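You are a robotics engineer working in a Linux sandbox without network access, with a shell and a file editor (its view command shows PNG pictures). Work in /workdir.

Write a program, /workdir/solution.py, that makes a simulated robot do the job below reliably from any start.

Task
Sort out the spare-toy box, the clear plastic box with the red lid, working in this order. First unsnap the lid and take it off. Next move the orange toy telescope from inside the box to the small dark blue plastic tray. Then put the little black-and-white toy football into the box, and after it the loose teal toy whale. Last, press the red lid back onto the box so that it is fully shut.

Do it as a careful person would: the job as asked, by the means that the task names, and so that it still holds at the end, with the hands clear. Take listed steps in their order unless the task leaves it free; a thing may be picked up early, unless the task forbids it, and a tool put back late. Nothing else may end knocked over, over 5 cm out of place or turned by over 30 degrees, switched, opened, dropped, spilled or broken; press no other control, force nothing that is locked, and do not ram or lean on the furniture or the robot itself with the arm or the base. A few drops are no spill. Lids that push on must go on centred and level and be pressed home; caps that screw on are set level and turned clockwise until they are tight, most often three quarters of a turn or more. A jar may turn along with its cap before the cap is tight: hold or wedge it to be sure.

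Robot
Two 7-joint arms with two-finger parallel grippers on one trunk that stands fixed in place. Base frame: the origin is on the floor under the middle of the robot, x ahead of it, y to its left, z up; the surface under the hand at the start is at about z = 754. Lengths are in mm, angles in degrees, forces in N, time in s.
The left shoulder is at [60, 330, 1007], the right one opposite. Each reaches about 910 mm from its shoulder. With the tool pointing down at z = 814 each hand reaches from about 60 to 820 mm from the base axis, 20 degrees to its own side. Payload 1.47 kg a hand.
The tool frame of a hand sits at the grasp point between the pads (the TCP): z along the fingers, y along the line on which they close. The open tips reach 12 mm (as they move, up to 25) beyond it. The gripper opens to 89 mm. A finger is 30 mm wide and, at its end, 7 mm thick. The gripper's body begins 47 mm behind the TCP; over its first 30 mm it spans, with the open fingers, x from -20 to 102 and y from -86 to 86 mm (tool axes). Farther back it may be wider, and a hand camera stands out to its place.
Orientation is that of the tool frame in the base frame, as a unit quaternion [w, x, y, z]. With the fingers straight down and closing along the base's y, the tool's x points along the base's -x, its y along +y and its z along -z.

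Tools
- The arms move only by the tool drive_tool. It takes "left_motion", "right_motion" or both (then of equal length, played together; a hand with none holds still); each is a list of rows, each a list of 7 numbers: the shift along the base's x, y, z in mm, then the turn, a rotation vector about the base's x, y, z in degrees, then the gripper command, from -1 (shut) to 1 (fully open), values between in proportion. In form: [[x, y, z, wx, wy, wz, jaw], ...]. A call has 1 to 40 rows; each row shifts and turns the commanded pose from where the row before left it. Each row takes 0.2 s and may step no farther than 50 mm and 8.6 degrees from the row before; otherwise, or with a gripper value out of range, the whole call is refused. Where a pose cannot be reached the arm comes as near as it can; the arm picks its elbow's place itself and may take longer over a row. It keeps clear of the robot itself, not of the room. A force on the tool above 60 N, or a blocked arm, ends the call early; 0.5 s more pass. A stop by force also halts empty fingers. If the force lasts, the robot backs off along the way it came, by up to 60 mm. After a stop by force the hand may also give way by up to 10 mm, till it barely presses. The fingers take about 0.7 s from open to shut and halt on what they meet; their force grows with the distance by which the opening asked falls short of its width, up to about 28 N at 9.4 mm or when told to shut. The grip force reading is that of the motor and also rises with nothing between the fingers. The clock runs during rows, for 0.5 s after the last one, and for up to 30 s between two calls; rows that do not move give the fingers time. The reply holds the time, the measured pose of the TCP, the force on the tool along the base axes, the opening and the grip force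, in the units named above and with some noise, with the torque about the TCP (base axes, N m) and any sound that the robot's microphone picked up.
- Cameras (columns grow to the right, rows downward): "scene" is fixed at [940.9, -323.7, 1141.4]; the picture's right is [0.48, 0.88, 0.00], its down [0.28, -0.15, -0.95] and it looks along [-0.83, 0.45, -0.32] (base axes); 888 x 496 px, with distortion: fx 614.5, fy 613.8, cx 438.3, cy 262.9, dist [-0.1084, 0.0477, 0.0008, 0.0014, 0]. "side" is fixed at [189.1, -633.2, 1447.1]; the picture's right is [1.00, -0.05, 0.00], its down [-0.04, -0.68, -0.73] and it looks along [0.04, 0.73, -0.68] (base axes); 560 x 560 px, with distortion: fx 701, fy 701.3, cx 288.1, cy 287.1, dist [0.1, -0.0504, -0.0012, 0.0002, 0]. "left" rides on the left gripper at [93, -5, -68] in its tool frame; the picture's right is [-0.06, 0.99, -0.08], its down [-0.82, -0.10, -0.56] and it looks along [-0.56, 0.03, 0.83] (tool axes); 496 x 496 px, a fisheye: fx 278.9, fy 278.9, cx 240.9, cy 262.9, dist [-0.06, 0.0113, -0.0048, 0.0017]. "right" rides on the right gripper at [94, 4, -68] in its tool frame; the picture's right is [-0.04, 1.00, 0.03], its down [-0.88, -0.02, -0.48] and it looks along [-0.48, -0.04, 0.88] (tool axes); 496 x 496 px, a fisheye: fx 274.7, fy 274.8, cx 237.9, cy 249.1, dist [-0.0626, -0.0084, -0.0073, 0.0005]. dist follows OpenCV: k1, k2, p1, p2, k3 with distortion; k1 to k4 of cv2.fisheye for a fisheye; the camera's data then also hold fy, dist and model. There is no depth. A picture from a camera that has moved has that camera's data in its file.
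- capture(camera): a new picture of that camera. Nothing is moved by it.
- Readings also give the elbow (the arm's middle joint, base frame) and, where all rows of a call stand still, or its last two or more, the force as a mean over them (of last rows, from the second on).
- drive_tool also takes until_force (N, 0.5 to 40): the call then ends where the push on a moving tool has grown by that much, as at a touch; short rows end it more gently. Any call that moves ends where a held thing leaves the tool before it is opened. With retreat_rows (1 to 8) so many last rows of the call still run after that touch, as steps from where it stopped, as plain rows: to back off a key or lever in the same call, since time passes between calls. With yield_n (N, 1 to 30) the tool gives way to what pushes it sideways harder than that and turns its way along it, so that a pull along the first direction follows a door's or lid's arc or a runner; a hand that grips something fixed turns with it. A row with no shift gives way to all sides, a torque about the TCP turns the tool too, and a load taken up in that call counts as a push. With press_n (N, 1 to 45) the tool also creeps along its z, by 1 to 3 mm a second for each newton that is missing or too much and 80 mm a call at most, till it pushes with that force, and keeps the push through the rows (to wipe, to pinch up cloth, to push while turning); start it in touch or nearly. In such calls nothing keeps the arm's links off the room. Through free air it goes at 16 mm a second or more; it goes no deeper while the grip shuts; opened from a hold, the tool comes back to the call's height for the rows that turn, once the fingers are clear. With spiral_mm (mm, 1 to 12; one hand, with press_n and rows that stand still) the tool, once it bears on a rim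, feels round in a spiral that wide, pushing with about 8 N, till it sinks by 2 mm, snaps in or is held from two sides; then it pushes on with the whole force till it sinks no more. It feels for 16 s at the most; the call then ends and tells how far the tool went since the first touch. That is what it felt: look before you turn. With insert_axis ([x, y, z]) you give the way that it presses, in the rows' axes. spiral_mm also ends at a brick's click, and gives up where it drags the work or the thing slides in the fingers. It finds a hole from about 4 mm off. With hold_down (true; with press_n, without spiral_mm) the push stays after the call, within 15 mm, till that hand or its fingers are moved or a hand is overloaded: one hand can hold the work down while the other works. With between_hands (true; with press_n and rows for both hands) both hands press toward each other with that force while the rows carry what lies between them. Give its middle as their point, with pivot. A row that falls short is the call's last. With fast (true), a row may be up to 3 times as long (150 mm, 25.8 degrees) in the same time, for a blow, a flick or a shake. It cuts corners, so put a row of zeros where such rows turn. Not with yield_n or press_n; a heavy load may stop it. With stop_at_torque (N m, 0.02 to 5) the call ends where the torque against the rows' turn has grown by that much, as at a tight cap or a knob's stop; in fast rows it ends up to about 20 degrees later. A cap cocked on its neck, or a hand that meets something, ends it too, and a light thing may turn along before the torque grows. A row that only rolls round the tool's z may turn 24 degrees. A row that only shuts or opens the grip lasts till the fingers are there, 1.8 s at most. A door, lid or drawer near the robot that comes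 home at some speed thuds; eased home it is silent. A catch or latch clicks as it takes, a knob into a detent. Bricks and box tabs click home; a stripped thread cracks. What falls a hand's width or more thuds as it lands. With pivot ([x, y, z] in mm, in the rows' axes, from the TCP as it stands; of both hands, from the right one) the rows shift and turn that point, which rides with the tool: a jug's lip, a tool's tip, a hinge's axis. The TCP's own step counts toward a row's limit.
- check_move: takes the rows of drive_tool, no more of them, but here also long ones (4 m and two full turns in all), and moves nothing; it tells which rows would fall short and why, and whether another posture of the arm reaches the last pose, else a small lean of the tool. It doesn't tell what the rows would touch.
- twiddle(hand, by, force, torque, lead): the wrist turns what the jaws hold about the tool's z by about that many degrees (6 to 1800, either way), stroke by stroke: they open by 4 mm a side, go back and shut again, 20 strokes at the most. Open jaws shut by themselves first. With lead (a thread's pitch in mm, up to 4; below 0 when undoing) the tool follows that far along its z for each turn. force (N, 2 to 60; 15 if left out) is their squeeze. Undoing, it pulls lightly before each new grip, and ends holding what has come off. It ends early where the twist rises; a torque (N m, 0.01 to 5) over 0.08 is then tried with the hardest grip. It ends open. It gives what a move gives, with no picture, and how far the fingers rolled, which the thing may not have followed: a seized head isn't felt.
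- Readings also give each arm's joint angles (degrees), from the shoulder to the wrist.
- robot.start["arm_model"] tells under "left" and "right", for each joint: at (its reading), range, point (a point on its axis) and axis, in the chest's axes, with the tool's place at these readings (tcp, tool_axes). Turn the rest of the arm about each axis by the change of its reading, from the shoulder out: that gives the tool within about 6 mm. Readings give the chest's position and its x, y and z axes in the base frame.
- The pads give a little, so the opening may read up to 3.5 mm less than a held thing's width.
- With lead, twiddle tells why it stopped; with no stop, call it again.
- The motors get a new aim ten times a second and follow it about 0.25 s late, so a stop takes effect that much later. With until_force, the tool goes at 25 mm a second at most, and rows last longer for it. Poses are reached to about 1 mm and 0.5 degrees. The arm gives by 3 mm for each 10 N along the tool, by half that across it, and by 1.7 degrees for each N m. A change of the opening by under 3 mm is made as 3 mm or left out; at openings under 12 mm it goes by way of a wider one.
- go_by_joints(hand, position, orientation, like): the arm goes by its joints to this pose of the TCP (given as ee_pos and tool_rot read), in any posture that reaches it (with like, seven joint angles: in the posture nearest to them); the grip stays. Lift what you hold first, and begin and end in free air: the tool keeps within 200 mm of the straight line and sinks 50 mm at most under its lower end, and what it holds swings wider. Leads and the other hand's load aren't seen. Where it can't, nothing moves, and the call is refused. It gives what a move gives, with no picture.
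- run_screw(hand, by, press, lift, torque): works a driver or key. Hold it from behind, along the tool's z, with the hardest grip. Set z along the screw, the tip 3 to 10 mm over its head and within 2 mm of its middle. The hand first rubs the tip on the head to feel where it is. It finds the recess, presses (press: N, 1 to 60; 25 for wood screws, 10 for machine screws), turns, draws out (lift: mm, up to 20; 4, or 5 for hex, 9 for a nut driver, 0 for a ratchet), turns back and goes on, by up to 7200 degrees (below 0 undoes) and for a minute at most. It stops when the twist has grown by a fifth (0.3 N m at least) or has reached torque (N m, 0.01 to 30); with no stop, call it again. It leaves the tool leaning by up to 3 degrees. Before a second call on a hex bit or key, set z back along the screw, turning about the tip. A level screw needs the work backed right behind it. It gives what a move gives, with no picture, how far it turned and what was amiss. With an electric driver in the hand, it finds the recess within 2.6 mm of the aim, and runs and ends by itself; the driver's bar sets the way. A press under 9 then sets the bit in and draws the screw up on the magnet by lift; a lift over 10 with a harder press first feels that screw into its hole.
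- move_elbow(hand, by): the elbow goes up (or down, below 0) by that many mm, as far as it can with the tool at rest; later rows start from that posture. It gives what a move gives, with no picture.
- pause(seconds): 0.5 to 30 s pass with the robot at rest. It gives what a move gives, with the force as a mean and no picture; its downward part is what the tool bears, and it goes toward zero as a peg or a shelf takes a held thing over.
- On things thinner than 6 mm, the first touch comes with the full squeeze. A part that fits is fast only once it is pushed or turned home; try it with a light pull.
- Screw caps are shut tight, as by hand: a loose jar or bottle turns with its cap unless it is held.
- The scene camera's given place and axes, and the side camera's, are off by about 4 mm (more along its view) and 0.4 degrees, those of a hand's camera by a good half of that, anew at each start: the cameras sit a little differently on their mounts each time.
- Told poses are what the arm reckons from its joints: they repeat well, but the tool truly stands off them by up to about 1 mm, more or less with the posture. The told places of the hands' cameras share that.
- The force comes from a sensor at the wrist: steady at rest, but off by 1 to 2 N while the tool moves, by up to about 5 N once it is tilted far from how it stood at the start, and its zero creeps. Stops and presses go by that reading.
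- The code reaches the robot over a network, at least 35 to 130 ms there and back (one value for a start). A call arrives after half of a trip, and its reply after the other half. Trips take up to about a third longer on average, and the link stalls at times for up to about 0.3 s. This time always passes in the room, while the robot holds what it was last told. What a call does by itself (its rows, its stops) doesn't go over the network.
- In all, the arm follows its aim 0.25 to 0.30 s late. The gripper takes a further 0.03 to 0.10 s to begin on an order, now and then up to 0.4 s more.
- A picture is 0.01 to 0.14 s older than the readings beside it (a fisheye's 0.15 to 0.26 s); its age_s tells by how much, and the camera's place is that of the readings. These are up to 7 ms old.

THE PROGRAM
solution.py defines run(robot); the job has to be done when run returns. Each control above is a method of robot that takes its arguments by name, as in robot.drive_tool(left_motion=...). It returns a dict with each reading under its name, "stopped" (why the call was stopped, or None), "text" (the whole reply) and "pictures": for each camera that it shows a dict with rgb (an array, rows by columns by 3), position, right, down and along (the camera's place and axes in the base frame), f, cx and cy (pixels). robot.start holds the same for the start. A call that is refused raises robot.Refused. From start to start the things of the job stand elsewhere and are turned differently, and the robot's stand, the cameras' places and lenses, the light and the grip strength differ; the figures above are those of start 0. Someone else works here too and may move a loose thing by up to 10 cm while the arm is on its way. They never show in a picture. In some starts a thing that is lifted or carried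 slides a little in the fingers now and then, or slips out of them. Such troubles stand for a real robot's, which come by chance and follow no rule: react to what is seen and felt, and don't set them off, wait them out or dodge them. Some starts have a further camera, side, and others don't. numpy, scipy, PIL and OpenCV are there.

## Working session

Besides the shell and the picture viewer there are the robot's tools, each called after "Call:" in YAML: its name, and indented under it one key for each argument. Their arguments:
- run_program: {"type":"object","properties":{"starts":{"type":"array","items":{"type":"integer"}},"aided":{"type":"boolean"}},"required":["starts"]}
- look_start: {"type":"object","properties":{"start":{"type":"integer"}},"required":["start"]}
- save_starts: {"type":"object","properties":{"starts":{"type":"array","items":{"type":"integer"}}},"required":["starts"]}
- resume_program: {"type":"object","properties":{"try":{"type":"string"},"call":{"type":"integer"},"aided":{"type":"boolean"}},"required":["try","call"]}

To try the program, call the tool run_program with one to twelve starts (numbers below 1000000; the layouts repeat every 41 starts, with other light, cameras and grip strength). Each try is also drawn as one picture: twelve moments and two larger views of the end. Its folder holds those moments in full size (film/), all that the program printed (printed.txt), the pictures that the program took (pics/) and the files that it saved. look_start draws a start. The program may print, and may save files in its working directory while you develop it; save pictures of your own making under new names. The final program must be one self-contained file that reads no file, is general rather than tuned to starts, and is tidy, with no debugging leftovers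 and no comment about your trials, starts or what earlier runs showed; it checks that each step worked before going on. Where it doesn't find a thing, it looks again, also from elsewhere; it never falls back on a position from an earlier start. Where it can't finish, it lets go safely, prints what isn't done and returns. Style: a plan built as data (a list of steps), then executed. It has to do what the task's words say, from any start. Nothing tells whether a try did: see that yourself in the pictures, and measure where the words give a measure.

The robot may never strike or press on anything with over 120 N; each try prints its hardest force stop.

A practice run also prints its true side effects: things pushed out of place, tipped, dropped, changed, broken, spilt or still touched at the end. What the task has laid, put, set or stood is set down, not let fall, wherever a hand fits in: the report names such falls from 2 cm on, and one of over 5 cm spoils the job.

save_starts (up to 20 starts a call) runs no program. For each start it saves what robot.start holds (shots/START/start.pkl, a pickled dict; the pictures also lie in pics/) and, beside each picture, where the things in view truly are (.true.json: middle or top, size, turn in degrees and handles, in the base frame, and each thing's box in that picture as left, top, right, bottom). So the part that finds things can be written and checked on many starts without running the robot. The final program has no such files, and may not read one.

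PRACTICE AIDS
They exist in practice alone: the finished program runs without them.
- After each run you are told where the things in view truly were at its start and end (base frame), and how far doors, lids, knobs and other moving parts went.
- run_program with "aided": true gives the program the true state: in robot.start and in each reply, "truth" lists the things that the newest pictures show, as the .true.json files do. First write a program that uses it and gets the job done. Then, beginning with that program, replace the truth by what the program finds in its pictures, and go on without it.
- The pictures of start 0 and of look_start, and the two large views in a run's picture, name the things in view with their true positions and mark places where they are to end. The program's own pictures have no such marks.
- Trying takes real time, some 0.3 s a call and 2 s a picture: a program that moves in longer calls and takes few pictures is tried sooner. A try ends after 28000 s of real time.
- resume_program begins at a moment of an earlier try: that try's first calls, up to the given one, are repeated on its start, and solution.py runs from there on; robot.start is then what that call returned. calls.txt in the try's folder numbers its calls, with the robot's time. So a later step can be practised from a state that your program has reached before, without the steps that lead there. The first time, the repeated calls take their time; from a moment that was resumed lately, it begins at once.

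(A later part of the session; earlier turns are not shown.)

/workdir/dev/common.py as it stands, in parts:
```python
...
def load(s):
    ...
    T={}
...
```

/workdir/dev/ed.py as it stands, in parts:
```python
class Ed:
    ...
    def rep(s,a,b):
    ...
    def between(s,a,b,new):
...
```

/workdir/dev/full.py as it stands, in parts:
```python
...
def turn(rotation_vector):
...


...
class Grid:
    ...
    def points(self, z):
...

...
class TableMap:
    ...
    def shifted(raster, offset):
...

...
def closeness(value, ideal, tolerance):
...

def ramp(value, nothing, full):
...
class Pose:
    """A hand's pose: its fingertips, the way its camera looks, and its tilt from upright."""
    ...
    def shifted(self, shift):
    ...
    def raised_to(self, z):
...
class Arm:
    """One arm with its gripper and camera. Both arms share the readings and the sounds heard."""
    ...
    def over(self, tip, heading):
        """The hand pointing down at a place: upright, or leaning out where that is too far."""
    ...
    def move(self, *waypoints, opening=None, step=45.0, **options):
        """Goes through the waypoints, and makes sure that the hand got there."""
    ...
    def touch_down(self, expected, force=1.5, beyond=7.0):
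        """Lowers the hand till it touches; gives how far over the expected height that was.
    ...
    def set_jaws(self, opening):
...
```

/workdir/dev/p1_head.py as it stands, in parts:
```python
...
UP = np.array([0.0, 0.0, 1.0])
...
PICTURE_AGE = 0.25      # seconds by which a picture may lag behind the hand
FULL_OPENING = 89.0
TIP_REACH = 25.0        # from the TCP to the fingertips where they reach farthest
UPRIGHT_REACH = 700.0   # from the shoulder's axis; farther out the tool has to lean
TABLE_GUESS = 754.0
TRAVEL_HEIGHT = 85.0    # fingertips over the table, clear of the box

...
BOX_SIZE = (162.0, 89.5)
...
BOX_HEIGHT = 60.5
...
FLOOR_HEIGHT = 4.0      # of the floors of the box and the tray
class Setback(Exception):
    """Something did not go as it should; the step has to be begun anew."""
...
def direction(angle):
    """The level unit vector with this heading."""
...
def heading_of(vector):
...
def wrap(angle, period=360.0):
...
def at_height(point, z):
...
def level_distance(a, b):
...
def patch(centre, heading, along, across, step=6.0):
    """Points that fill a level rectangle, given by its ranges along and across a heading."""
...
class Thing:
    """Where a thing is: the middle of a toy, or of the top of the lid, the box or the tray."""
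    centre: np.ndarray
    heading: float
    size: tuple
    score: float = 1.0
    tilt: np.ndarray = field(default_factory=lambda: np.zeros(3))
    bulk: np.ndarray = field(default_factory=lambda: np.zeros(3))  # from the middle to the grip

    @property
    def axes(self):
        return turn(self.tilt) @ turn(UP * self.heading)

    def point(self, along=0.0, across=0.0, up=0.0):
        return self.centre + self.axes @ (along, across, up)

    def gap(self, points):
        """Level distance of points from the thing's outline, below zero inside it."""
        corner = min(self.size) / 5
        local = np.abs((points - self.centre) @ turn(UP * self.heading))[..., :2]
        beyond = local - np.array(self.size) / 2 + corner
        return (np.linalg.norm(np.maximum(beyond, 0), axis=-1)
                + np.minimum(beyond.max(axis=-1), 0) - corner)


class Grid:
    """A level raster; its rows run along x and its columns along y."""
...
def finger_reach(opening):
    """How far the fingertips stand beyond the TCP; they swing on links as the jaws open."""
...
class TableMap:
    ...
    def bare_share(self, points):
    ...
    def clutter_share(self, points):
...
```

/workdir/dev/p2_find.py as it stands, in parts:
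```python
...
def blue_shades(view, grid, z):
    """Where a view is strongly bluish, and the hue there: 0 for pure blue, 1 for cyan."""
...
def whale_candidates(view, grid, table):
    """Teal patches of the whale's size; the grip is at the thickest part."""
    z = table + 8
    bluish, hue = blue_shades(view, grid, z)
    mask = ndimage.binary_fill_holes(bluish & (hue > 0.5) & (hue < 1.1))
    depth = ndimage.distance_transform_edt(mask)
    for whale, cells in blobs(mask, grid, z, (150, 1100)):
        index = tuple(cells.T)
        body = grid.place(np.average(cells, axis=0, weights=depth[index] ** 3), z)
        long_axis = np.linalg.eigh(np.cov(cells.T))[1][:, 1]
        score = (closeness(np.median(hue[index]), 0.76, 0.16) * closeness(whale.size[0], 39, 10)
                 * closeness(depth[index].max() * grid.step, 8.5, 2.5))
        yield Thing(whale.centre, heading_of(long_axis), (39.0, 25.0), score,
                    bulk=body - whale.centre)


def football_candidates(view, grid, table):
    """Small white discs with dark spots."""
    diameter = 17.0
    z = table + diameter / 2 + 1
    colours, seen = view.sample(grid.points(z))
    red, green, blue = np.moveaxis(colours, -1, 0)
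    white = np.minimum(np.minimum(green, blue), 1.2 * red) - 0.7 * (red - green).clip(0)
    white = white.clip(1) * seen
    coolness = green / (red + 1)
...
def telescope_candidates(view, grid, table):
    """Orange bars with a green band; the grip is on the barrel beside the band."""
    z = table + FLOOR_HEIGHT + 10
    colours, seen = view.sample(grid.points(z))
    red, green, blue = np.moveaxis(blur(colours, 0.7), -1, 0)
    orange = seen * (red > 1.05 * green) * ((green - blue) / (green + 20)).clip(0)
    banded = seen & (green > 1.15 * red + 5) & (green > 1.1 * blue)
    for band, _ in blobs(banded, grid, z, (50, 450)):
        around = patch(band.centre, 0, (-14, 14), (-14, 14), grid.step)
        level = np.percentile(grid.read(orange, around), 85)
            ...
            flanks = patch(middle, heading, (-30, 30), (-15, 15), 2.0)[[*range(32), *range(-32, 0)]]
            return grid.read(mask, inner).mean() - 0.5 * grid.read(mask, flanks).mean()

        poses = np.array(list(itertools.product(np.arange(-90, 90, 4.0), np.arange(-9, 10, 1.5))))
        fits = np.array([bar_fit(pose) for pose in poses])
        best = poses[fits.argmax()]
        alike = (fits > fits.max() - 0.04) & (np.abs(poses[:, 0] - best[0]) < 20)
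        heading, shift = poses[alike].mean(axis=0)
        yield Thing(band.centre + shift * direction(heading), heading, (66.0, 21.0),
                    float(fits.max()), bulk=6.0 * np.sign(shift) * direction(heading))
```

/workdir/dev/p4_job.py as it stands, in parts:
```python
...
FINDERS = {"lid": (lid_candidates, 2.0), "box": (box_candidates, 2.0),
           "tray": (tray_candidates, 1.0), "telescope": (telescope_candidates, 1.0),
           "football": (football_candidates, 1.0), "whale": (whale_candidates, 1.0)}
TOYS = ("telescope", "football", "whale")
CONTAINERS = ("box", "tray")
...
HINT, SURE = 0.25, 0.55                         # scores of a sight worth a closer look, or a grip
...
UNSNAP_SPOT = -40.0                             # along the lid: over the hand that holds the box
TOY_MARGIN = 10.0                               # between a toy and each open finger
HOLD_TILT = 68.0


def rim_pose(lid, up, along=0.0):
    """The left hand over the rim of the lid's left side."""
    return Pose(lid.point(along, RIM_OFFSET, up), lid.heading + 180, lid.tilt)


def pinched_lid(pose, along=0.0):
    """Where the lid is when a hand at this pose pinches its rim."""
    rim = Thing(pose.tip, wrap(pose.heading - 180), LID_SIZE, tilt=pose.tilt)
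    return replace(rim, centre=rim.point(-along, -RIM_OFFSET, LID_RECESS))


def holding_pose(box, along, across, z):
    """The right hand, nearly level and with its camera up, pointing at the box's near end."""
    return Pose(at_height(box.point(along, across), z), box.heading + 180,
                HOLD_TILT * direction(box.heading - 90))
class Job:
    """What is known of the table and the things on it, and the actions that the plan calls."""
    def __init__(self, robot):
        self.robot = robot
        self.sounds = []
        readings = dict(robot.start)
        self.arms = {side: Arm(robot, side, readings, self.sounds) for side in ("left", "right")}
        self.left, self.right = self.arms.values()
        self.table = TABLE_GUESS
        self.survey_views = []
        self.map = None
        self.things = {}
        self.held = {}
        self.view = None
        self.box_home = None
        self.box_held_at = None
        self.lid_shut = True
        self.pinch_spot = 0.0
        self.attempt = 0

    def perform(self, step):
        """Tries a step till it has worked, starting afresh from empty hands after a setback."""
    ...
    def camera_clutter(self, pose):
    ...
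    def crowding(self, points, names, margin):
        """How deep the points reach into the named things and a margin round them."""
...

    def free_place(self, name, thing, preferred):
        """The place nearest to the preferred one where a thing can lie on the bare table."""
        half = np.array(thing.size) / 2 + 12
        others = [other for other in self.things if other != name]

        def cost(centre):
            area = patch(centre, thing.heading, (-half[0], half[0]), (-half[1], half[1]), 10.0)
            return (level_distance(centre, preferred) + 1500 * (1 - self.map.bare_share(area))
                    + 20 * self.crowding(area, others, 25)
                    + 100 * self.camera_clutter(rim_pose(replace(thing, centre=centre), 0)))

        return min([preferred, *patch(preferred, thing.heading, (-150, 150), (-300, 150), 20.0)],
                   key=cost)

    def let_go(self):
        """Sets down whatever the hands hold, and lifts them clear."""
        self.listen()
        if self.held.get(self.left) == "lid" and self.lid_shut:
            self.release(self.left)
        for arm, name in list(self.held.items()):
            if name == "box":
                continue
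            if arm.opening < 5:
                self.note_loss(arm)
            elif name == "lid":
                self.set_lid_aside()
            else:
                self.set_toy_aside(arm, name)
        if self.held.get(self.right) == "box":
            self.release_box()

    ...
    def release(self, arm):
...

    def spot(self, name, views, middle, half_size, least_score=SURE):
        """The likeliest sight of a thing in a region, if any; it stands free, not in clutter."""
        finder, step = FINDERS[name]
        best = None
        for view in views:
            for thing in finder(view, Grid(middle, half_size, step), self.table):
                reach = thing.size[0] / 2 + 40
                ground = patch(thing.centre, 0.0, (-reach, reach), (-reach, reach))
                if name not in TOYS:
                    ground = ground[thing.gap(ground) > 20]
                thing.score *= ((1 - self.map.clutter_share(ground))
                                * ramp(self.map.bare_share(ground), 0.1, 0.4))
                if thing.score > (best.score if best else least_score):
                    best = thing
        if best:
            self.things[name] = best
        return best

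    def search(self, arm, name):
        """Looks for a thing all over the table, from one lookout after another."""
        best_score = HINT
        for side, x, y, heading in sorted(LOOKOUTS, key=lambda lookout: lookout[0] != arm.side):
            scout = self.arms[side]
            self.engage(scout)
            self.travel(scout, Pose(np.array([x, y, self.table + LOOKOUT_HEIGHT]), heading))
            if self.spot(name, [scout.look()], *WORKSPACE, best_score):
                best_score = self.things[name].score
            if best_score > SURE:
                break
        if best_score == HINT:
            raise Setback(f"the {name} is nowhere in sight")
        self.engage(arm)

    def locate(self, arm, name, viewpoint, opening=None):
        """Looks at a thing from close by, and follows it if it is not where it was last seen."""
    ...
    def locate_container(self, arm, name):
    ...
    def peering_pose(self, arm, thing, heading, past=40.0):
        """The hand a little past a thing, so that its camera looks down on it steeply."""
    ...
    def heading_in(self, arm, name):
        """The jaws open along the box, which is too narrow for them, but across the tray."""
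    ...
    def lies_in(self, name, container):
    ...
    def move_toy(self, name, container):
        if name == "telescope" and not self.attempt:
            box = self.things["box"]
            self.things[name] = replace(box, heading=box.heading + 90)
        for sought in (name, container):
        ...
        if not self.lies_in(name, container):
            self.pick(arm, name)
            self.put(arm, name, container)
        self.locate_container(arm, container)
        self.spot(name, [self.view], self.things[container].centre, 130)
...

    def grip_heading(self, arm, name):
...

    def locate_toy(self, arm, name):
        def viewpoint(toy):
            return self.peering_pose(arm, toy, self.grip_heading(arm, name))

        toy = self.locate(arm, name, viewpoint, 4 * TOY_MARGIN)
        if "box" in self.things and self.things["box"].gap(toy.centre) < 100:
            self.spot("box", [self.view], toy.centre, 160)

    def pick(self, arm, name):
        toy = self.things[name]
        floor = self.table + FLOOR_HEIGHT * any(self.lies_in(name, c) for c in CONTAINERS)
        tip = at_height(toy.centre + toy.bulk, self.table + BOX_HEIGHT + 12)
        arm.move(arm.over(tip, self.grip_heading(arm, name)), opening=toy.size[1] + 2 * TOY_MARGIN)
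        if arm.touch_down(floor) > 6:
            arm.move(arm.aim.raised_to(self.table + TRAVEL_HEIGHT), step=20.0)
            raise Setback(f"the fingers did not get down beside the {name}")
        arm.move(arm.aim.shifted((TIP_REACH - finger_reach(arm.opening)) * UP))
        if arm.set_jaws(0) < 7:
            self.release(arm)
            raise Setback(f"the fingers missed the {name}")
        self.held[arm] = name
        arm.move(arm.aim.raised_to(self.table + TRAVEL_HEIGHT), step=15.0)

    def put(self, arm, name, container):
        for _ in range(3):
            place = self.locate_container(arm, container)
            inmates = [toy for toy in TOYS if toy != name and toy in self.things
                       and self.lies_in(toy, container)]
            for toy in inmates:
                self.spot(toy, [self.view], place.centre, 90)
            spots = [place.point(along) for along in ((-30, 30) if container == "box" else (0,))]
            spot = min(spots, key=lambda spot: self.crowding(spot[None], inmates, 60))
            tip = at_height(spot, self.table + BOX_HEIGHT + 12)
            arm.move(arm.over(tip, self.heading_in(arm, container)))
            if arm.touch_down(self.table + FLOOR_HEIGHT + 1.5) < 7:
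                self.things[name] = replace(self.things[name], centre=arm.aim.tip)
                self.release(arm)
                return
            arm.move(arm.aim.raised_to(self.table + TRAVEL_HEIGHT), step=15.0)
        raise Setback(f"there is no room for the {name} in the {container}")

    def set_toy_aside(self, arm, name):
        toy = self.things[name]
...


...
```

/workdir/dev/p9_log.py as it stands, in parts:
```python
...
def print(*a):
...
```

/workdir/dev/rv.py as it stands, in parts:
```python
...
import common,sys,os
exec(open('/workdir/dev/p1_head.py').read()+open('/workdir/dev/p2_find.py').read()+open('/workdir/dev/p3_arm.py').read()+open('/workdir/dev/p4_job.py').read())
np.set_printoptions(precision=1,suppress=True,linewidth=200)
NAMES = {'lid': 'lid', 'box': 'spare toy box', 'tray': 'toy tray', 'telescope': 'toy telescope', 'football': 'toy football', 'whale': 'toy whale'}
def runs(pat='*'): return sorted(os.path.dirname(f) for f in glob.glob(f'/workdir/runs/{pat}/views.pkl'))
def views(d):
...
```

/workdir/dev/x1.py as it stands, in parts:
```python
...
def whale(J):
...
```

```bash
cd /workdir/dev && ./lg 019 24 | sed -n '/press the lid/,$p' | sed -n '6,34p' | cut -c1-150; echo; ./lg 019 16 | sed -n '/press the lid/,$p' | sed -n '6,26p' | cut -c1-150
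```

```text
86 179.8 travel<locate L [324.9 305.4 852.8] h-162 F [0.1 0 -0.4] w23 
87 LOOK #18 left
 spot lid [373 321.1 773.4] h18 tilt[-0.5 3.3] s1.00 ERR [1 0.1] 0
88 181.5 travel<pinch L [361.1 362.7 835.3] h-162 F [0.4 0 -0.4] w23 
89 184 travel<pinch L [360.8 361.4 793.8] h-162 F [0.1 -0.1 -0.3] w23 
90 LOOK #19 left
 fit lid [372.8 320.9 773.8] h18.2 tilt[-0.8 3.2] s0.97 ERR [0.8 -0.1] 0.2 moved [-0.2 -0.2 0.5]
91 185.5 pinch<put_on_lid L [359 361 782.2] h-162 F [0.3 -0.1 -0.2] w23 
92 188.5 pinch<put_on_lid L [359.1 360.9 767.8] h-162 F [0.1 -0.3 0.4] w23 TOUCH
93 189.3 pinch<put_on_lid L [359.5 360.9 767.7] h-162 F [0 -0.1 2.2] w23 
 TRUTH lid [374 324 775] -162 21 [749, 801]
94 190.4 pinch<put_on_lid L [360.5 361.2 769.1] h-162 F [0.1 0.1 5.2] w0 
 TRUTH lid [377 318 764] -161 5 [748, 781]
95 191.8 release<pinch L [361.4 361.2 770.2] h-162 F [0.1 0.3 4.1] w10.9 
 TRUTH lid [375 318 763] -161 3 [750, 777]
96 193.3 release<pinch L [359.1 361.2 835.2] h-162 F [0.2 0.1 -0.3] w10.9 
!!!! press the lid back onto the box: the fingers missed the lid's rim
97 194.3 travel<locate L [324.7 305.9 852.9] h-162 F [0.1 -0.2 -0.6] w21.8 
98 LOOK #20 left
 spot lid [374.6 317.9 773.1] h19.1 tilt[-1.6 3] s1.00 ERR [-0.4 -0.1] 0.1
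99 196.6 travel<locate L [373.8 176.1 890.5] h-161 F [0.1 0.1 -0.3] w21.8 
100 LOOK #21 left
 spot box [421.2 192.8 811.4] h18.6 tilt[0 0] s1.00 ERR [0.2 -0.2] 0.6
101 198.7 travel<locate L [327.7 301.6 852.5] h-161 F [0.2 -0.2 -0.2] w21.8 
102 LOOK #22 left
 spot lid [374.9 318.3 772.9] h19.1 tilt[-0.9 3] s1.00 ERR [-0.1 0.3] 0.1
103 200.4 travel<pinch L [362.3 359.9 834.7] h-161 F [0.5 0 0] w21.8 
104 202.9 travel<pinch L [362.1 359.5 792.9] h-161 F [0.3 -0.2 -0.3] w21.8 
105 LOOK #23 left

86 171.5 travel<locate L [392.7 289.6 862.2] h176 F [0.1 -0.3 -0.2] w23 
87 LOOK #18 left
 spot lid [443 287.3 782.1] h-3.8 tilt[0.6 3.1] s1.00 ERR [1 -0.7] 0.2
88 173.3 travel<pinch L [447.6 329.6 844] h176 F [-0.1 -0.2 -0.4] w23 
89 175.7 travel<pinch L [446.8 329.2 802] h176 F [-0.1 -0.1 -0.1] w23 
90 LOOK #19 left
 fit lid [442.5 286.9 782.8] h-3.6 tilt[0.2 3.1] s1.00 ERR [0.5 -1.1] 0.4 moved [-0.5 -0.4 0.7]
91 177 pinch<put_on_lid L [445.5 329.7 790] h176 F [-0.2 -0.3 -0.4] w23 
92 179.7 pinch<put_on_lid L [445.3 329.4 776.6] h176 F [-0.1 -0.2 0.3] w23 TOUCH
93 180.4 pinch<put_on_lid L [445.4 329.4 776.5] h176 F [-0.5 -0.1 2] w23 
94 181.4 pinch<put_on_lid L [445.6 329.3 776.5] h176 F [-2.8 0.4 6.8] w12.2 
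 TRUTH lid [434 305 772] 173 3 [759, 786]
95 183.2 lift_lid<put_on_lid L [444.7 329.1 843.1] h176 F [0.2 -0.4 -0.4] w0 LOST r8
!!!! press the lid back onto the box: the left arm was LOST r8
96 184.4 travel<locate L [392.1 289 926.5] h177 F [0 -0.3 -0.3] w22.1 
97 LOOK #20 left
 spot lid [434 304.3 781.1] h-7.1 tilt[1.2 3.4] s1.00 ERR [0 -0.7] -0.1
98 187.2 travel<locate L [384.4 156.7 900.6] h176 F [-0.1 -0.3 -0.1] w22.1 
99 LOOK #21 left
 spot box [434 151.7 820.1] h-4.2 tilt[0 0] s0.98 ERR [-1 -0.3] -0.2
100 189.8 travel<locate L [384.9 309.8 861.2] h173 F [0.1 -0.2 -0.3] w22.1 
```

```bash
cd /workdir/dev && for r in 018:20 018:1 018:9 018:21 018:10 018:5 019:0 019:2 019:3 019:7 019:11 019:14 019:28; do echo "-- $r $(./lg ${r/:/ } | grep -m1 -A0 '^ table' | tail -1 | cut -c1-1) $(./lg ${r/:/ } | grep '^ table' | tail -1 | cut -c1-13)"; ./lg ${r/:/ } | sed -n '/press the lid/,$p' | grep -E 'pinch<put_on|lift_lid<put_on' | sed -n '2,5p' | awk '{print $7,$10,$11,$12,$13}' | tr '\n' '|'; echo; done
```

```text
-- 018:20    table 747.3 
765.1] [0.1 0.5 0.4] w23.1|764.9] [-0.4 0.5 2.1] w23.1|765] [-0.7 0.3 2.9] w12|841.5] [0.1 0.3 -0.8] w12|
-- 018:1    table 740.3 
758.5] [0.6 -0.2 0.5] w23.2|758.3] [0.7 -0.1 1.9] w23.2|758.5] [0 -0.3 1.8] w12|832.6] [0.3 -0.3 -0.6] w12|
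-- 018:9    table 754.6 
772.1] [-0.3 0 0.5] w23.3|772] [0 0 1.9] w23.3|772] [-0.3 -0.1 3.4] w11.8|848.2] [-0.2 0.1 -0.5] w11.8|
-- 018:21    table 755.5 
772.7] [0.1 -0.3 0.6] w23.1|772.6] [0 -0.1 2.6] w23.1|772.6] [0.1 0.2 3.5] w11.9|849.2] [0 0 -0.4] w11.9|
-- 018:10    table 757.2 
775.3] [0.1 -0.2 0.6] w23.2|775.1] [-0.2 -0.1 2.2] w23.2|775.1] [-0.9 0.3 5.5] w12|850.5] [-0.5 -0.3 0] w12|
-- 018:5    table 756.5 
774.2] [-0.1 0.1 0.5] w23.1|774.1] [-0.3 0.1 2.2] w23.1|774.1] [-0.6 0.3 2.3] w12|850.6] [-0.2 0 -0.2] w12|
-- 019:0    table 754.7 
772.3] [-0.1 0.3 1.3] w23.2|772.1] [-0.2 0.5 2.8] w22.8|772.4] [0.3 0.2 2.4] w12|848.5] [0.3 0 -0.4] w12|
-- 019:2    table 757.6 
775.2] [-0.4 0 0.1] w23|775.1] [-0.4 0.1 1.8] w23|775.1] [-0.9 0.7 4.8] w12.2|851.7] [-0.5 0 -0.8] w12.2|
-- 019:3    table 759.3 
777.1] [0.1 0 0] w23.1|776.9] [0.1 0.3 1.9] w23.1|776.9] [-0.1 0.1 1.5] w12.1|852.8] [-0.1 0.1 -0.7] w12.1|
-- 019:7    table 749 mo
766.5] [-0.1 -0.1 0.7] w22.8|766.4] [-0.4 0 2.1] w22.8|766.3] [-0.3 -0.1 4.2] w12|841.4] [-0.4 -0.3 -0.4] w12|
-- 019:11    table 759.2 
777.6] [0.8 0.2 1.2] w23.1|777.4] [0.8 0.5 2.4] w22.8|777.4] [0.5 0.5 3] w12.1|852.7] [0.7 0.3 0] w12.1|
-- 019:14    table 761.1 
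778.8] [0.6 -0.1 0.6] w21.8|778.6] [0.3 0.3 2] w21.8|778.7] [-0.1 0.3 2.8] w12.1|854.7] [0.4 -0.2 -0.5] w12.1|
-- 019:28    table 745.4 
763.2] [0.4 -0.6 0.4] w23.3|763] [0.3 -0.4 2.7] w23.3|763.2] [0.4 -0.3 3.6] w11.8|839.3] [0.6 -0.2 -0.1] w11.8|
```

```bash
cd /workdir/dev && cat ed.py && cp -r /workdir/dev/p?_*.py /tmp/ && python3 - <<'E'
from ed import Ed
with Ed('p1_head.py') as e:
    e.rep("    bulk: np.ndarray = field(default_factory=lambda: np.zeros(3))  # from the middle to the grip\n","")
    e.rep("FULL_OPENING = 89.0\n","FULL_OPENING = 89.0\nFINGER_WIDTH = 30.0\nFINGER_THICKNESS = 14.0\nKNUCKLE_THICKNESS = 30.0\n")
with Ed('p2_find.py') as e:
    e.rep('''"""Teal patches of the whale's size; the grip is at the thickest part."""''','''"""Teal patches of the whale's size; the heading points to the thick end."""''')
    e.rep('''        yield Thing(whale.centre, heading_of(long_axis), (39.0, 25.0), score,
                    bulk=body - whale.centre)
''','''        forward = np.copysign(1.0, long_axis @ (body - whale.centre)[:2]) * long_axis
        yield Thing(whale.centre, heading_of(forward), (39.0, 25.0), score)
''')
    e.rep('''"""Orange bars with a green band; the grip is on the barrel beside the band."""''','''"""Orange bars with a green band; the heading points from the band to the longer part."""''')
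    e.rep('''        yield Thing(band.centre + shift * direction(heading), heading, (66.0, 21.0),
                    float(fits.max()), bulk=6.0 * np.sign(shift) * direction(heading))
''','''        yield Thing(band.centre + shift * direction(heading), heading + 180 * (shift < 0),
                    (66.0, 21.0), float(fits.max()))
''')
with Ed('p4_job.py') as e:
    e.rep('''TOY_MARGIN = 10.0                               # between a toy and each open finger
HOLD_TILT = 68.0
''','''HOLD_TILT = 68.0
TOY_MARGINS = (10.0, 7.0, 4.5)                  # between a toy and each open finger


@dataclass(frozen=True)
class Grip:
    """A way to take a toy: where along it, with the hand turned by how much, give or take."""
    along: float
    width: float
    angle: float = 0.0
    slack: float = 10.0


GRIPS = {"telescope": [Grip(6, 21), Grip(-8, 21), Grip(20, 21)],
         "football": [Grip(0, 17, slack=300)],
         "whale": [Grip(-14, 16, slack=7), Grip(0, 40, angle=90, slack=4), Grip(7, 25)]}
''')
    e.rep('''        self.pinch_spot = 0.0
        self.attempt = 0
''','''        self.pinch_spot = 0.0
        self.failed_grips = []
        self.attempt = 0
''')
    s=e.s if hasattr(e,'s') else None
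E
grep -n "bulk\|grip_heading\|best_heading\|TOY_MARGIN" p*.py t*.py mock.py
```

```text
class Ed:
    def __init__(s,f): s.f=f; s.s=open(f).read()
    def __enter__(s): return s
    def __exit__(s,t,*a):
        if t is None: open(s.f,'w').write(s.s)
    def rep(s,a,b):
        assert s.s.count(a)==1,(a,s.s.count(a)); s.s=s.s.replace(a,b)
    def between(s,a,b,new):
        i=s.s.index(a); j=s.s.index(b,i); s.s=s.s[:i]+new+s.s[j:]
p4_job.py:17:TOY_MARGINS = (10.0, 7.0, 4.5)                  # between a toy and each open finger
p4_job.py:126:    def best_heading(self, arm, tip, wanted, slack, obstacles=()):
p4_job.py:287:            return self.best_heading(arm, container.centre, container.heading + 90, 3.0)
p4_job.py:288:        return self.best_heading(arm, container.centre, container.heading, 20.0)
p4_job.py:541:    def grip_heading(self, arm, name):
p4_job.py:545:        return self.best_heading(arm, toy.centre + toy.bulk, toy.heading, slack, obstacles)
p4_job.py:549:            return self.peering_pose(arm, toy, self.grip_heading(arm, name))
p4_job.py:551:        toy = self.locate(arm, name, viewpoint, 4 * TOY_MARGIN)
p4_job.py:558:        tip = at_height(toy.centre + toy.bulk, self.table + BOX_HEIGHT + 12)
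p4_job.py:559:        arm.move(arm.over(tip, self.grip_heading(arm, name)), opening=toy.size[1] + 2 * TOY_MARGIN)
p4_job.py:591:        heading = self.best_heading(arm, toy.centre, 0.0, 300.0)
p4_old.py:108:    def best_heading(self, arm, tip, wanted, slack, obstacles=()):
p4_old.py:253:            return self.best_heading(arm, container.centre, container.heading + 90, 3.0)
p4_old.py:254:        return self.best_heading(arm, container.centre, container.heading, 20.0)
p4_old.py:488:        def grip_heading(toy):
p4_old.py:491:            return self.best_heading(arm, toy.centre + toy.bulk, toy.heading, slack, obstacles)
p4_old.py:494:            return self.peering_pose(arm, toy, grip_heading(toy))
p4_old.py:500:        tip = at_height(toy.centre + toy.bulk, self.table + BOX_HEIGHT + 12)
p4_old.py:501:        arm.move(arm.over(tip, grip_heading(toy)))
p4_old.py:533:        heading = self.best_heading(arm, toy.centre, 0.0, 300.0)
```

```bash
cd /workdir/dev && rm -f p4_old.py && python3 - <<'E'
from ed import Ed
with Ed('p1_head.py') as e:
    e.rep("FULL_OPENING = 89.0\n","FULL_OPENING = 89.0\nEMPTY_OPENING = 4.0     # jaws that shut farther than this hold nothing\n")
with Ed('p4_job.py') as e:
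    e.between("    def best_heading(","    def free_place(",'''    def awkwardness(self, arm, pose):
        """A cost for turning the wrist far, and for bringing the camera low over clutter."""
        roll = arm.roll(pose)
        return (8 * self.camera_clutter(pose) + 10 * max(abs(roll) - 150, 0)
                + abs(roll - arm.present_roll) / 300)

    def best_heading(self, arm, tip, wanted, slack):
        """A heading near the wanted line that suits the arm."""
        return min(wanted + HEADINGS, key=lambda heading: self.awkwardness(arm, Pose(tip, heading))
                   + (wrap(heading - wanted, 180) / slack) ** 2)

''')
    e.rep("HOLD_TILT = 68.0\n","HOLD_TILT = 68.0\nHEADINGS = np.arange(0, 360, 7.5)\n")
    e.rep("if arm.opening < 5:","if arm.opening < EMPTY_OPENING:")
    e.between("    def spot(","    def search(",'''    def spot(self, name, views, middle, half_size, least_score=SURE):
        """The likeliest sight of a thing in a region, if any; it stands free, not in clutter."""
        finder, step = FINDERS[name]
        grid = Grid(middle, half_size, step)
        sights = [thing for view in views for thing in finder(view, grid, self.table)]
        for thing in sights:
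            reach = thing.size[0] / 2 + 40
            ground = patch(thing.centre, 0.0, (-reach, reach), (-reach, reach))
            if name not in TOYS:
                ground = ground[thing.gap(ground) > 20]
            thing.score *= ((1 - self.map.clutter_share(ground))
                            * ramp(self.map.bare_share(ground), 0.1, 0.4))

        def credit(thing):
            last = self.things.get(name)
            moved = level_distance(thing.centre, last.centre) if last else np.inf
            return thing.score * (1 + 0.3 * closeness(moved, 0, 15))

        best = max((thing for thing in sights if thing.score > least_score), key=credit, default=None)
        if best:
            self.things[name] = best
        return best

''')
    e.rep('''            self.pick(arm, name)
            self.put(arm, name, container)
''','''            self.put(arm, name, container, overhang=self.pick(arm, name))
''')
    e.between("    def grip_heading(","    def set_toy_aside(",'''    def locate_toy(self, arm, name):
        def viewpoint(toy):
            return self.peering_pose(arm, toy, self.plan_grip(arm, name)[0].heading)

        toy = self.locate(arm, name, viewpoint, 40.0)
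        for container in CONTAINERS:
            if container in self.things and self.things[container].gap(toy.centre) < 80:
                self.spot(container, [self.view], toy.centre, 180)

    def plan_grip(self, arm, name):
        """The pose and the opening that suit a toy best, have room, and have not failed before."""
        toy = self.things[name]
        options = []
        for (rank, grip), askew in itertools.product(enumerate(GRIPS[name]), HEADINGS):
            pose = Pose(toy.point(grip.along), toy.heading + grip.angle + askew)
            repeats = sum(closeness(level_distance(pose.tip, failed.tip), 0, 8)
                          * closeness(wrap(pose.heading - failed.heading, 180), 0, 15)
                          for failed in self.failed_grips)
            cost = (2 * rank + (wrap(askew, 180) / grip.slack) ** 2 + 8 * repeats
                    + self.awkwardness(arm, pose))
            for margin in TOY_MARGINS:
                opening = grip.width + 2 * margin
                tight = max(9 - self.finger_room(pose, opening, name), 0) ** 2 / 6
                options.append((cost + tight + (TOY_MARGINS[0] - margin) ** 2 / 10, pose, opening))
        return min(options, key=lambda option: option[0])[1:]

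    def finger_room(self, pose, opening, toy_name):
        """The least gap between the open fingers and the things round a toy."""
        room = np.inf
        for name, thing in self.things.items():
            back = opening / 2 + (KNUCKLE_THICKNESS if name == "box" else FINGER_THICKNESS)
            half = FINGER_WIDTH / 2
            gaps = thing.gap(patch(pose.tip, pose.heading, (-half, half), (-back, back)))
            if name in CONTAINERS and self.lies_in(toy_name, name):
                room = min(room, -gaps.max() - 4)
            elif name != toy_name:
                room = min(room, gaps.min())
        return room

    def pick(self, arm, name):
        """Lifts a toy; gives how far its middle stands out ahead of the fingers."""
        floor = self.table + FLOOR_HEIGHT * any(self.lies_in(name, c) for c in CONTAINERS)
        grip, opening = self.plan_grip(arm, name)
        above = arm.over(at_height(grip.tip, self.table + BOX_HEIGHT + 12), grip.heading)
        arm.move(above, opening=opening)
        if arm.touch_down(floor) > 6:
            self.failed_grips.append(grip)
            arm.move(above, step=20.0)
            raise Setback(f"the fingers did not get down beside the {name}")
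        arm.move(arm.aim.shifted((TIP_REACH - finger_reach(arm.opening)) * UP))
        if arm.set_jaws(0) < EMPTY_OPENING:
            self.failed_grips.append(grip)
            self.release(arm)
            raise Setback(f"the fingers missed the {name}")
        self.held[arm] = name
        arm.move(arm.aim.raised_to(self.table + TRAVEL_HEIGHT), step=15.0)
        return (self.things[name].centre - grip.tip) @ direction(grip.heading)

    def put(self, arm, name, container, overhang):
        """Sets a toy down beside the others; it touches early if it has sagged in the fingers."""
        for sag in (7, 12, 16):
            place = self.locate_container(arm, container)
            inmates = [toy for toy in TOYS if toy != name and toy in self.things
                       and self.lies_in(toy, container)]
            for toy in inmates:
                self.spot(toy, [self.view], place.centre, 90)
            play = min(30, 40 - arm.opening / 2) if container == "box" else 0
            spot = min(place.point(-play), place.point(play),
                       key=lambda spot: self.crowding(spot[None], inmates, 60))
            heading = self.heading_in(arm, container)
            tip = at_height(spot - overhang * direction(heading), self.table + BOX_HEIGHT + 12)
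            arm.move(arm.over(tip, heading))
            if arm.touch_down(self.table + FLOOR_HEIGHT + 1.5) < sag:
                self.things[name] = replace(self.things[name], centre=spot)
                self.release(arm)
                return
            arm.move(arm.aim.raised_to(self.table + TRAVEL_HEIGHT), step=15.0)
        raise Setback(f"there is no room for the {name} in the {container}")

''')
E
./mk; cat > g1.py <<'E'
from rv import *
import time
class A:
    shoulder=np.array([60,-330,1007.]); present_roll=0.
    roll=Arm.roll
J=Job.__new__(Job); J.failed_grips=[]
J.camera_clutter=lambda p:0
for s in S:
    d,T=load(s); th={}
    for k,n,sz,dh in [('box','spare toy box',BOX_SIZE,0),('tray','small tray',(140,84),0),('whale','toy whale',(39,25),82),('football','toy football',(17,17),0)]:
        if n in T: t=T[n]; th[k]=Thing(np.array(t.get('centre',t.get('top')),float),t['yaw']+dh,sz)
    J.things=th; o=f'{s:2d}'
    for n in ('football','whale'):
        if n not in th: continue
        t0=time.time(); p,op=J.plan_grip(A(),n); t=th[n]
        o+=f' | {n} gap tray {th["tray"].gap(t.centre):4.0f} box {th["box"].gap(t.centre):4.0f} along {(p.tip-t.centre)@direction(t.heading):4.0f} rel {wrap(p.heading-t.heading,180):4.0f} op {op} room {J.finger_room(p,op,n):4.0f}'
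        del th[n]
    print(o,round(time.time()-t0,2))
E
python3 g1.py
```

```text
1371 full.pyTraceback (most recent call last):
  File "/workdir/dev/g1.py", line 16, in <module>
    o+=f' | {n} gap tray {th["tray"].gap(t.centre):4.0f} box {th["box"].gap(t.centre):4.0f} along {(p.tip-t.centre)@direction(t.heading):4.0f} rel {wrap(p.heading-t.heading,180):4.0f} op {op} room {J.finger_room(p,op,n):4.0f}'
                          ~~^^^^^^^^
KeyError: 'tray'
```

```bash
cd /workdir/dev && sed -i "s/('tray','small tray',(140,84),0)/('tray','small tray',(140,84),0),('tray','toy tray',(140,84),0)/; s/if n not in th: continue/if n not in th or 'tray' not in th: continue/" g1.py && python3 g1.py
```

```text
 0 | football gap tray  131 box  134 along    0 rel   45 op 37.0 room   95 | whale gap tray  170 box   58 along  -14 rel    0 op 36.0 room   17 0.08
 1 | football gap tray  162 box   94 along    0 rel   75 op 37.0 room   78 | whale gap tray  100 box  319 along  -14 rel    0 op 36.0 room   68 0.08
 2 | football gap tray   83 box  201 along    0 rel   52 op 37.0 room   11 | whale gap tray   68 box  253 along  -14 rel    0 op 36.0 room   35 0.08
 3 | football gap tray   43 box  256 along    0 rel  -75 op 37.0 room   10 | whale gap tray   95 box  299 along  -14 rel    0 op 36.0 room   65 0.08
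 4 | football gap tray  170 box   88 along    0 rel   22 op 37.0 room   46 | whale gap tray  175 box   92 along  -14 rel    0 op 36.0 room   49 0.08
 5 | football gap tray  121 box  286 along    0 rel    8 op 37.0 room   12 | whale gap tray  170 box  334 along  -14 rel    0 op 36.0 room  135 0.08
 6 | football gap tray   77 box  332 along    0 rel   38 op 37.0 room   44 | whale gap tray   83 box  169 along  -14 rel    0 op 36.0 room   64 0.08
 7 | football gap tray  104 box  317 along    0 rel  -52 op 37.0 room   70 | whale gap tray   91 box  198 along  -14 rel    0 op 36.0 room   74 0.08
 8 | football gap tray   70 box  337 along    0 rel  -22 op 37.0 room   54 | whale gap tray  195 box   64 along  -14 rel    0 op 36.0 room    8 0.08
 9 | football gap tray  141 box  326 along    0 rel   82 op 37.0 room   82 | whale gap tray  124 box  210 along  -14 rel    0 op 36.0 room   90 0.08
10 | football gap tray  112 box   42 along    0 rel  -30 op 37.0 room   27 | whale gap tray  142 box  291 along  -14 rel    0 op 36.0 room  141 0.08
11 | football gap tray   77 box  215 along    0 rel   -8 op 37.0 room   43 | whale gap tray   42 box  114 along  -14 rel    0 op 36.0 room   18 0.08
12 | football gap tray  175 box   77 along    0 rel   15 op 37.0 room   41 | whale gap tray   73 box  178 along  -14 rel    0 op 36.0 room   58 0.08
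13 | football gap tray   83 box  195 along    0 rel   68 op 37.0 room   49 | whale gap tray  210 box  336 along  -14 rel    0 op 36.0 room  184 0.08
14 | football gap tray  188 box  241 along    0 rel   52 op 37.0 room   54 | whale gap tray  155 box  178 along  -14 rel    0 op 36.0 room  125 0.08
15 | football gap tray  144 box  318 along    0 rel   45 op 37.0 room  111 | whale gap tray   41 box   66 along  -14 rel    0 op 36.0 room    9 0.08
16 | football gap tray   78 box  374 along    0 rel  -38 op 37.0 room   45 | whale gap tray   80 box  279 along  -14 rel    0 op 36.0 room   54 0.08
17 | football gap tray   84 box  360 along    0 rel   52 op 37.0 room   69 | whale gap tray  195 box  155 along  -14 rel    0 op 36.0 room  144 0.08
18 | football gap tray   73 box  314 along    0 rel   38 op 37.0 room   43 | whale gap tray  143 box   99 along  -14 rel    0 op 36.0 room   97 0.08
19 | football gap tray   66 box  163 along    0 rel  -60 op 37.0 room   34 | whale gap tray   83 box  297 along  -14 rel    0 op 36.0 room   40 0.08
20 | football gap tray  179 box  327 along    0 rel   38 op 37.0 room   78 | whale gap tray  110 box  202 along  -14 rel    0 op 36.0 room   78 0.08
21 | football gap tray  234 box   27 along    0 rel   82 op 37.0 room   11 | whale gap tray   75 box  186 along  -14 rel    0 op 36.0 room   40 0.08
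22 | football gap tray   77 box  211 along    0 rel    0 op 37.0 room   42 | whale gap tray  151 box  121 along  -14 rel    0 op 36.0 room   84 0.08
24 | football gap tray  118 box   29 along    0 rel   22 op 37.0 room   13 | whale gap tray  113 box  277 along  -14 rel    0 op 36.0 room  112 0.08
25 | football gap tray  192 box   22 along    0 rel   22 op 37.0 room    7 | whale gap tray   53 box  139 along  -14 rel    0 op 36.0 room   39 0.08
26 | football gap tray   92 box  302 along    0 rel  -75 op 37.0 room   62 | whale gap tray   97 box  186 along  -14 rel    0 op 36.0 room   54 0.08
28 | football gap tray   96 box   35 along    0 rel  -75 op 37.0 room   13 | whale gap tray   81 box  325 along  -14 rel    0 op 36.0 room   59 0.08
29 | football gap tray   94 box  343 along    0 rel   82 op 37.0 room   74 | whale gap tray  241 box   80 along  -14 rel    0 op 36.0 room   40 0.08
```

```bash
cd /workdir/dev && cat > g2.py <<'E'
from rv import *
class A:
    shoulder=np.array([60,-330,1007.]); present_roll=0.
    roll=Arm.roll
J=Job.__new__(Job); J.failed_grips=[]; J.camera_clutter=lambda p:0
v=views('/workdir/runs/019_start15')[14]
J.things={k:Thing(**{a:b for a,b in x.items() if a!='bulk'}) for k,x in v.m['things'].items()}
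for k,t in J.things.items(): print(k,t.centre,round(t.heading),t.size,v.T[NAMES[k]]['c'],v.T[NAMES[k]]['yaw'],v.T[NAMES[k]]['size'])
p=Pose(np.array([461.6,62.3,0]),-74)
for k in ('box','tray'):
  for th in (0,7,14,30):
    T=v.T[NAMES[k]]; t=Thing(T['c'],T['yaw'],BOX_SIZE if k=='box' else (136,79))
    print(k,th,[round(x.gap(patch(p.tip,p.heading,(-15,15),(-22.2-th,22.2+th),1)).min(),1) for x in (t,J.things[k])])
J.things['whale']=Thing(np.array([466,57.9,765]),106.8,(39,25))
for i in range(5):
    p,op=J.plan_grip(A(),'whale'); t=J.things['whale']; print((p.tip-t.centre)@direction(t.heading),wrap(p.heading-t.heading,180),op,J.finger_room(p,op,'whale')); J.failed_grips.append(p)
E
python3 g2.py; ./lg 019 15 | grep -m3 -A1 "spot whale" | cut -c1-100; cat t_wh.py
```

```text
lid [378.5 314.9 778.9] 23 (170.0, 97.5) [378. 316. 771.] -157.0 [170.0, 98.0, 17.0]
tray [378.2  -7.8 781.6] 80 (148.90159606933594, 85.86064910888672) [377.  -7. 761.] 81.0 [140.0, 77.0]
whale [460.   57.1 767.7] 107 (39.0, 25.0) [465.  56. 765.] 25.0 [25.0, 39.0, 15.0]
football [439.5 225.8 767.1] 0 (17.0, 17.0) [404. 180. 769.] 26.0 [17.0, 17.0, 17.0]
box [432.1 191.1 818.1] 21 (162.0, 89.5) [431. 192. 787.] -159.0 [162.0, 90.0, 61.0]
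telescope [379.7  -2.3 771.6] 81 (66.0, 21.0) [379.   0. 771.] 80.0 [66.0, 21.0, 20.0]
box 0 [np.float64(70.4), np.float64(69.0)]
box 7 [np.float64(69.8), np.float64(68.4)]
box 14 [np.float64(69.2), np.float64(67.7)]
box 30 [np.float64(68.0), np.float64(66.5)]
tray 0 [np.float64(18.9), np.float64(12.1)]
tray 7 [np.float64(11.9), np.float64(5.1)]
tray 14 [np.float64(4.9), np.float64(-1.9)]
tray 30 [np.float64(-11.1), np.float64(-17.6)]
-13.999999999999998 0.0 30.0 8.325078211286286
0.0 -90.0 60.0 22.295211769229777
7.000000000000003 0.0 34.0 6.292819116007287
-13.999999999999998 -7.5 36.0 6.973259985604791
0.0 -90.0 60.0 22.295211769229777
 spot whale [464.7 55.4 767.7] h102.9 tilt[0 0] s0.64 ERR [-0.3 -0.6] 77.9
 spot football [421.1 -222.2 769.2] h0 tilt[0 0] s0.98 ERR [1.1 -0.2] 32
--
 spot whale [460 57.1 767.7] h106.9 tilt[0 0] s0.63 ERR [-5 1.1] 81.9
 spot football NONE
--
 spot whale [466 57.9 765.6] h106.8 tilt[0 0] s0.66 ERR [1 1.9] 81.8
 spot box NONE
from rv import *
ims=[]
for d in runs(sys.argv[1]):
    log=open(d+'/log.txt').read()
    for v in views(d):
        T=v.T.get('toy whale')
        if T is None or not ('locate_toy' in v.m['who'] or 'pick' in v.m['who']) or level_distance(v.tcp,T['c'])>60: continue
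        c=sorted(whale_candidates(v,Grid(T['c'],60,1.),v.table),key=lambda t:-t.score)
        if not c: continue
        w=c[0]; m=re.search(r'\n%d \S+ pick.* R \[(.*?)\] h(\S+) .* w([\d.]+) '%(v.m['n']+4),log)
        if not m: continue
        tip=np.array(list(map(float,m[1].split()))); h=float(m[2])
        if level_distance(tip,T['c'])>20: continue
        a,b=direction(T['yaw']+90),direction(T['yaw']); s=np.arange(-30,30,.25); o=at_height(T['c'],v.table+8)
        im,_=v.sample(o+s[:,None,None]*b+s[None,:,None]*a); im=lab(np.clip(im*1.3,0,255),f'{v.tag} w{m[3]}')
        px=lambda p:(int((p-o)@a*4+120),int((p-o)@b*4+120))
        for sg in (1,-1): cv2.line(im,px(tip+sg*16*direction(h+90)-11*direction(h)),px(tip+sg*16*direction(h+90)+11*direction(h)),(255,255,0),1)
        ims.append(im)
while len(ims)%4: ims.append(ims[0]*0)
cv2.imwrite('/tmp/a.png',np.vstack([np.hstack(ims[i:i+4]) for i in range(0,len(ims),4)])[...,::-1])
```

```bash
cd /workdir/dev && python3 - <<'E'
from ed import Ed
with Ed('p2_find.py') as e:
    e.between("        index = tuple(cells.T)\n        body =","def football_candidates",'''        index, middle = tuple(cells.T), cells.mean(axis=0)
        forward = np.linalg.eigh(np.cov(cells.T))[1][:, 1]
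        forward *= np.copysign(1.0, depth[index] ** 3 @ (cells - middle) @ forward)
        middle += forward * np.percentile((cells - middle) @ forward, (0.5, 99.5)).mean()
        score = (closeness(np.median(hue[index]), 0.76, 0.16) * closeness(whale.size[0], 39, 10)
                 * closeness(depth[index].max() * grid.step, 8.5, 2.5))
        yield Thing(grid.place(middle, z), heading_of(forward), (39.0, 25.0), score)


''')
with Ed('p4_job.py') as e:
    e.rep("Grip(-14, 16, slack=7), Grip(0, 40, angle=90, slack=4), Grip(7, 25)","Grip(-14, 19, slack=7), Grip(0, 40, angle=90, slack=4), Grip(7, 27)")
E
./mk; cat > w2.py <<'E'
from rv import *
for d in runs(sys.argv[1]):
    for v in views(d):
        if v.m['who'].startswith('locate<locate_toy') and 'toy whale' in v.T:
            t=v.T['toy whale']
            if level_distance(t['c'],v.tcp)<60 and t['c'][2]<v.table+12:
                g=Grid(t['c'],60,1.); w=max(whale_candidates(v,g,v.table),key=lambda t:t.score)
                b,h=blue_shades(v,g,v.table+8); m=b&(h>.5)&(h<1.1)&(np.linalg.norm(g.points(w.centre[2])-w.centre,axis=2)<22)
                e=(w.point(-14)-t['c'])@turn(UP*t['yaw'])
                print(v.tag,e[:2],round(wrap(w.heading-t['yaw'])),round(w.score,2),'hue',np.percentile(h[m],(5,50,95)).round(2).tolist(),m.sum(), ndimage.distance_transform_edt(ndimage.binary_fill_holes(m)).max().round(1))
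                break
E
python3 w2.py '01[289]*'
```

```text
1371 full.py
018/1#20 [ -6.5 -13.6] 83 0.82 hue [0.55, 0.7, 0.72] 559 9.5
018/10#14 [ -4.3 -12.7] 81 0.92 hue [0.57, 0.71, 0.76] 492 8.5
018/20#14 [ -4.2 -12. ] 82 0.9 hue [0.56, 0.7, 0.72] 466 8.5
018/21#16 [ -3.7 -13.2] 82 0.91 hue [0.59, 0.77, 0.89] 445 7.8
018/5#11 [ -5.5 -13. ] 80 0.97 hue [0.66, 0.79, 0.82] 564 9.0
018/9#14 [ -5.8 -12.4] 81 0.95 hue [0.58, 0.74, 0.76] 481 8.1
019/0#14 [ -3.6 -11.7] 83 0.86 hue [0.56, 0.7, 0.82] 437 8.0
019/11#14 [ -3.7 -12.2] 82 0.76 hue [0.56, 0.65, 0.67] 459 8.1
019/14#15 [ -5.3 -12.4] 82 0.88 hue [0.56, 0.68, 0.71] 480 8.2
019/15#14 [ -3.8 -13.1] 82 0.65 hue [0.52, 0.62, 0.64] 475 8.0
019/16#14 [ -4.4 -13.6] 83 0.91 hue [0.56, 0.7, 0.72] 518 8.5
019/2#14 [ -6.4 -13.4] 81 0.83 hue [0.55, 0.68, 0.75] 522 9.0
019/24#14 [ -5.1 -12.7] 83 0.86 hue [0.75, 0.85, 0.93] 504 8.5
019/28#14 [ -3.7 -11.7] 82 0.76 hue [0.55, 0.66, 0.67] 449 8.1
019/3#14 [ -4.7 -12.8] 83 0.83 hue [0.54, 0.67, 0.69] 462 8.1
019/7#14 [ -5.5 -13.5] 82 0.91 hue [0.63, 0.8, 0.91] 534 9.2
```

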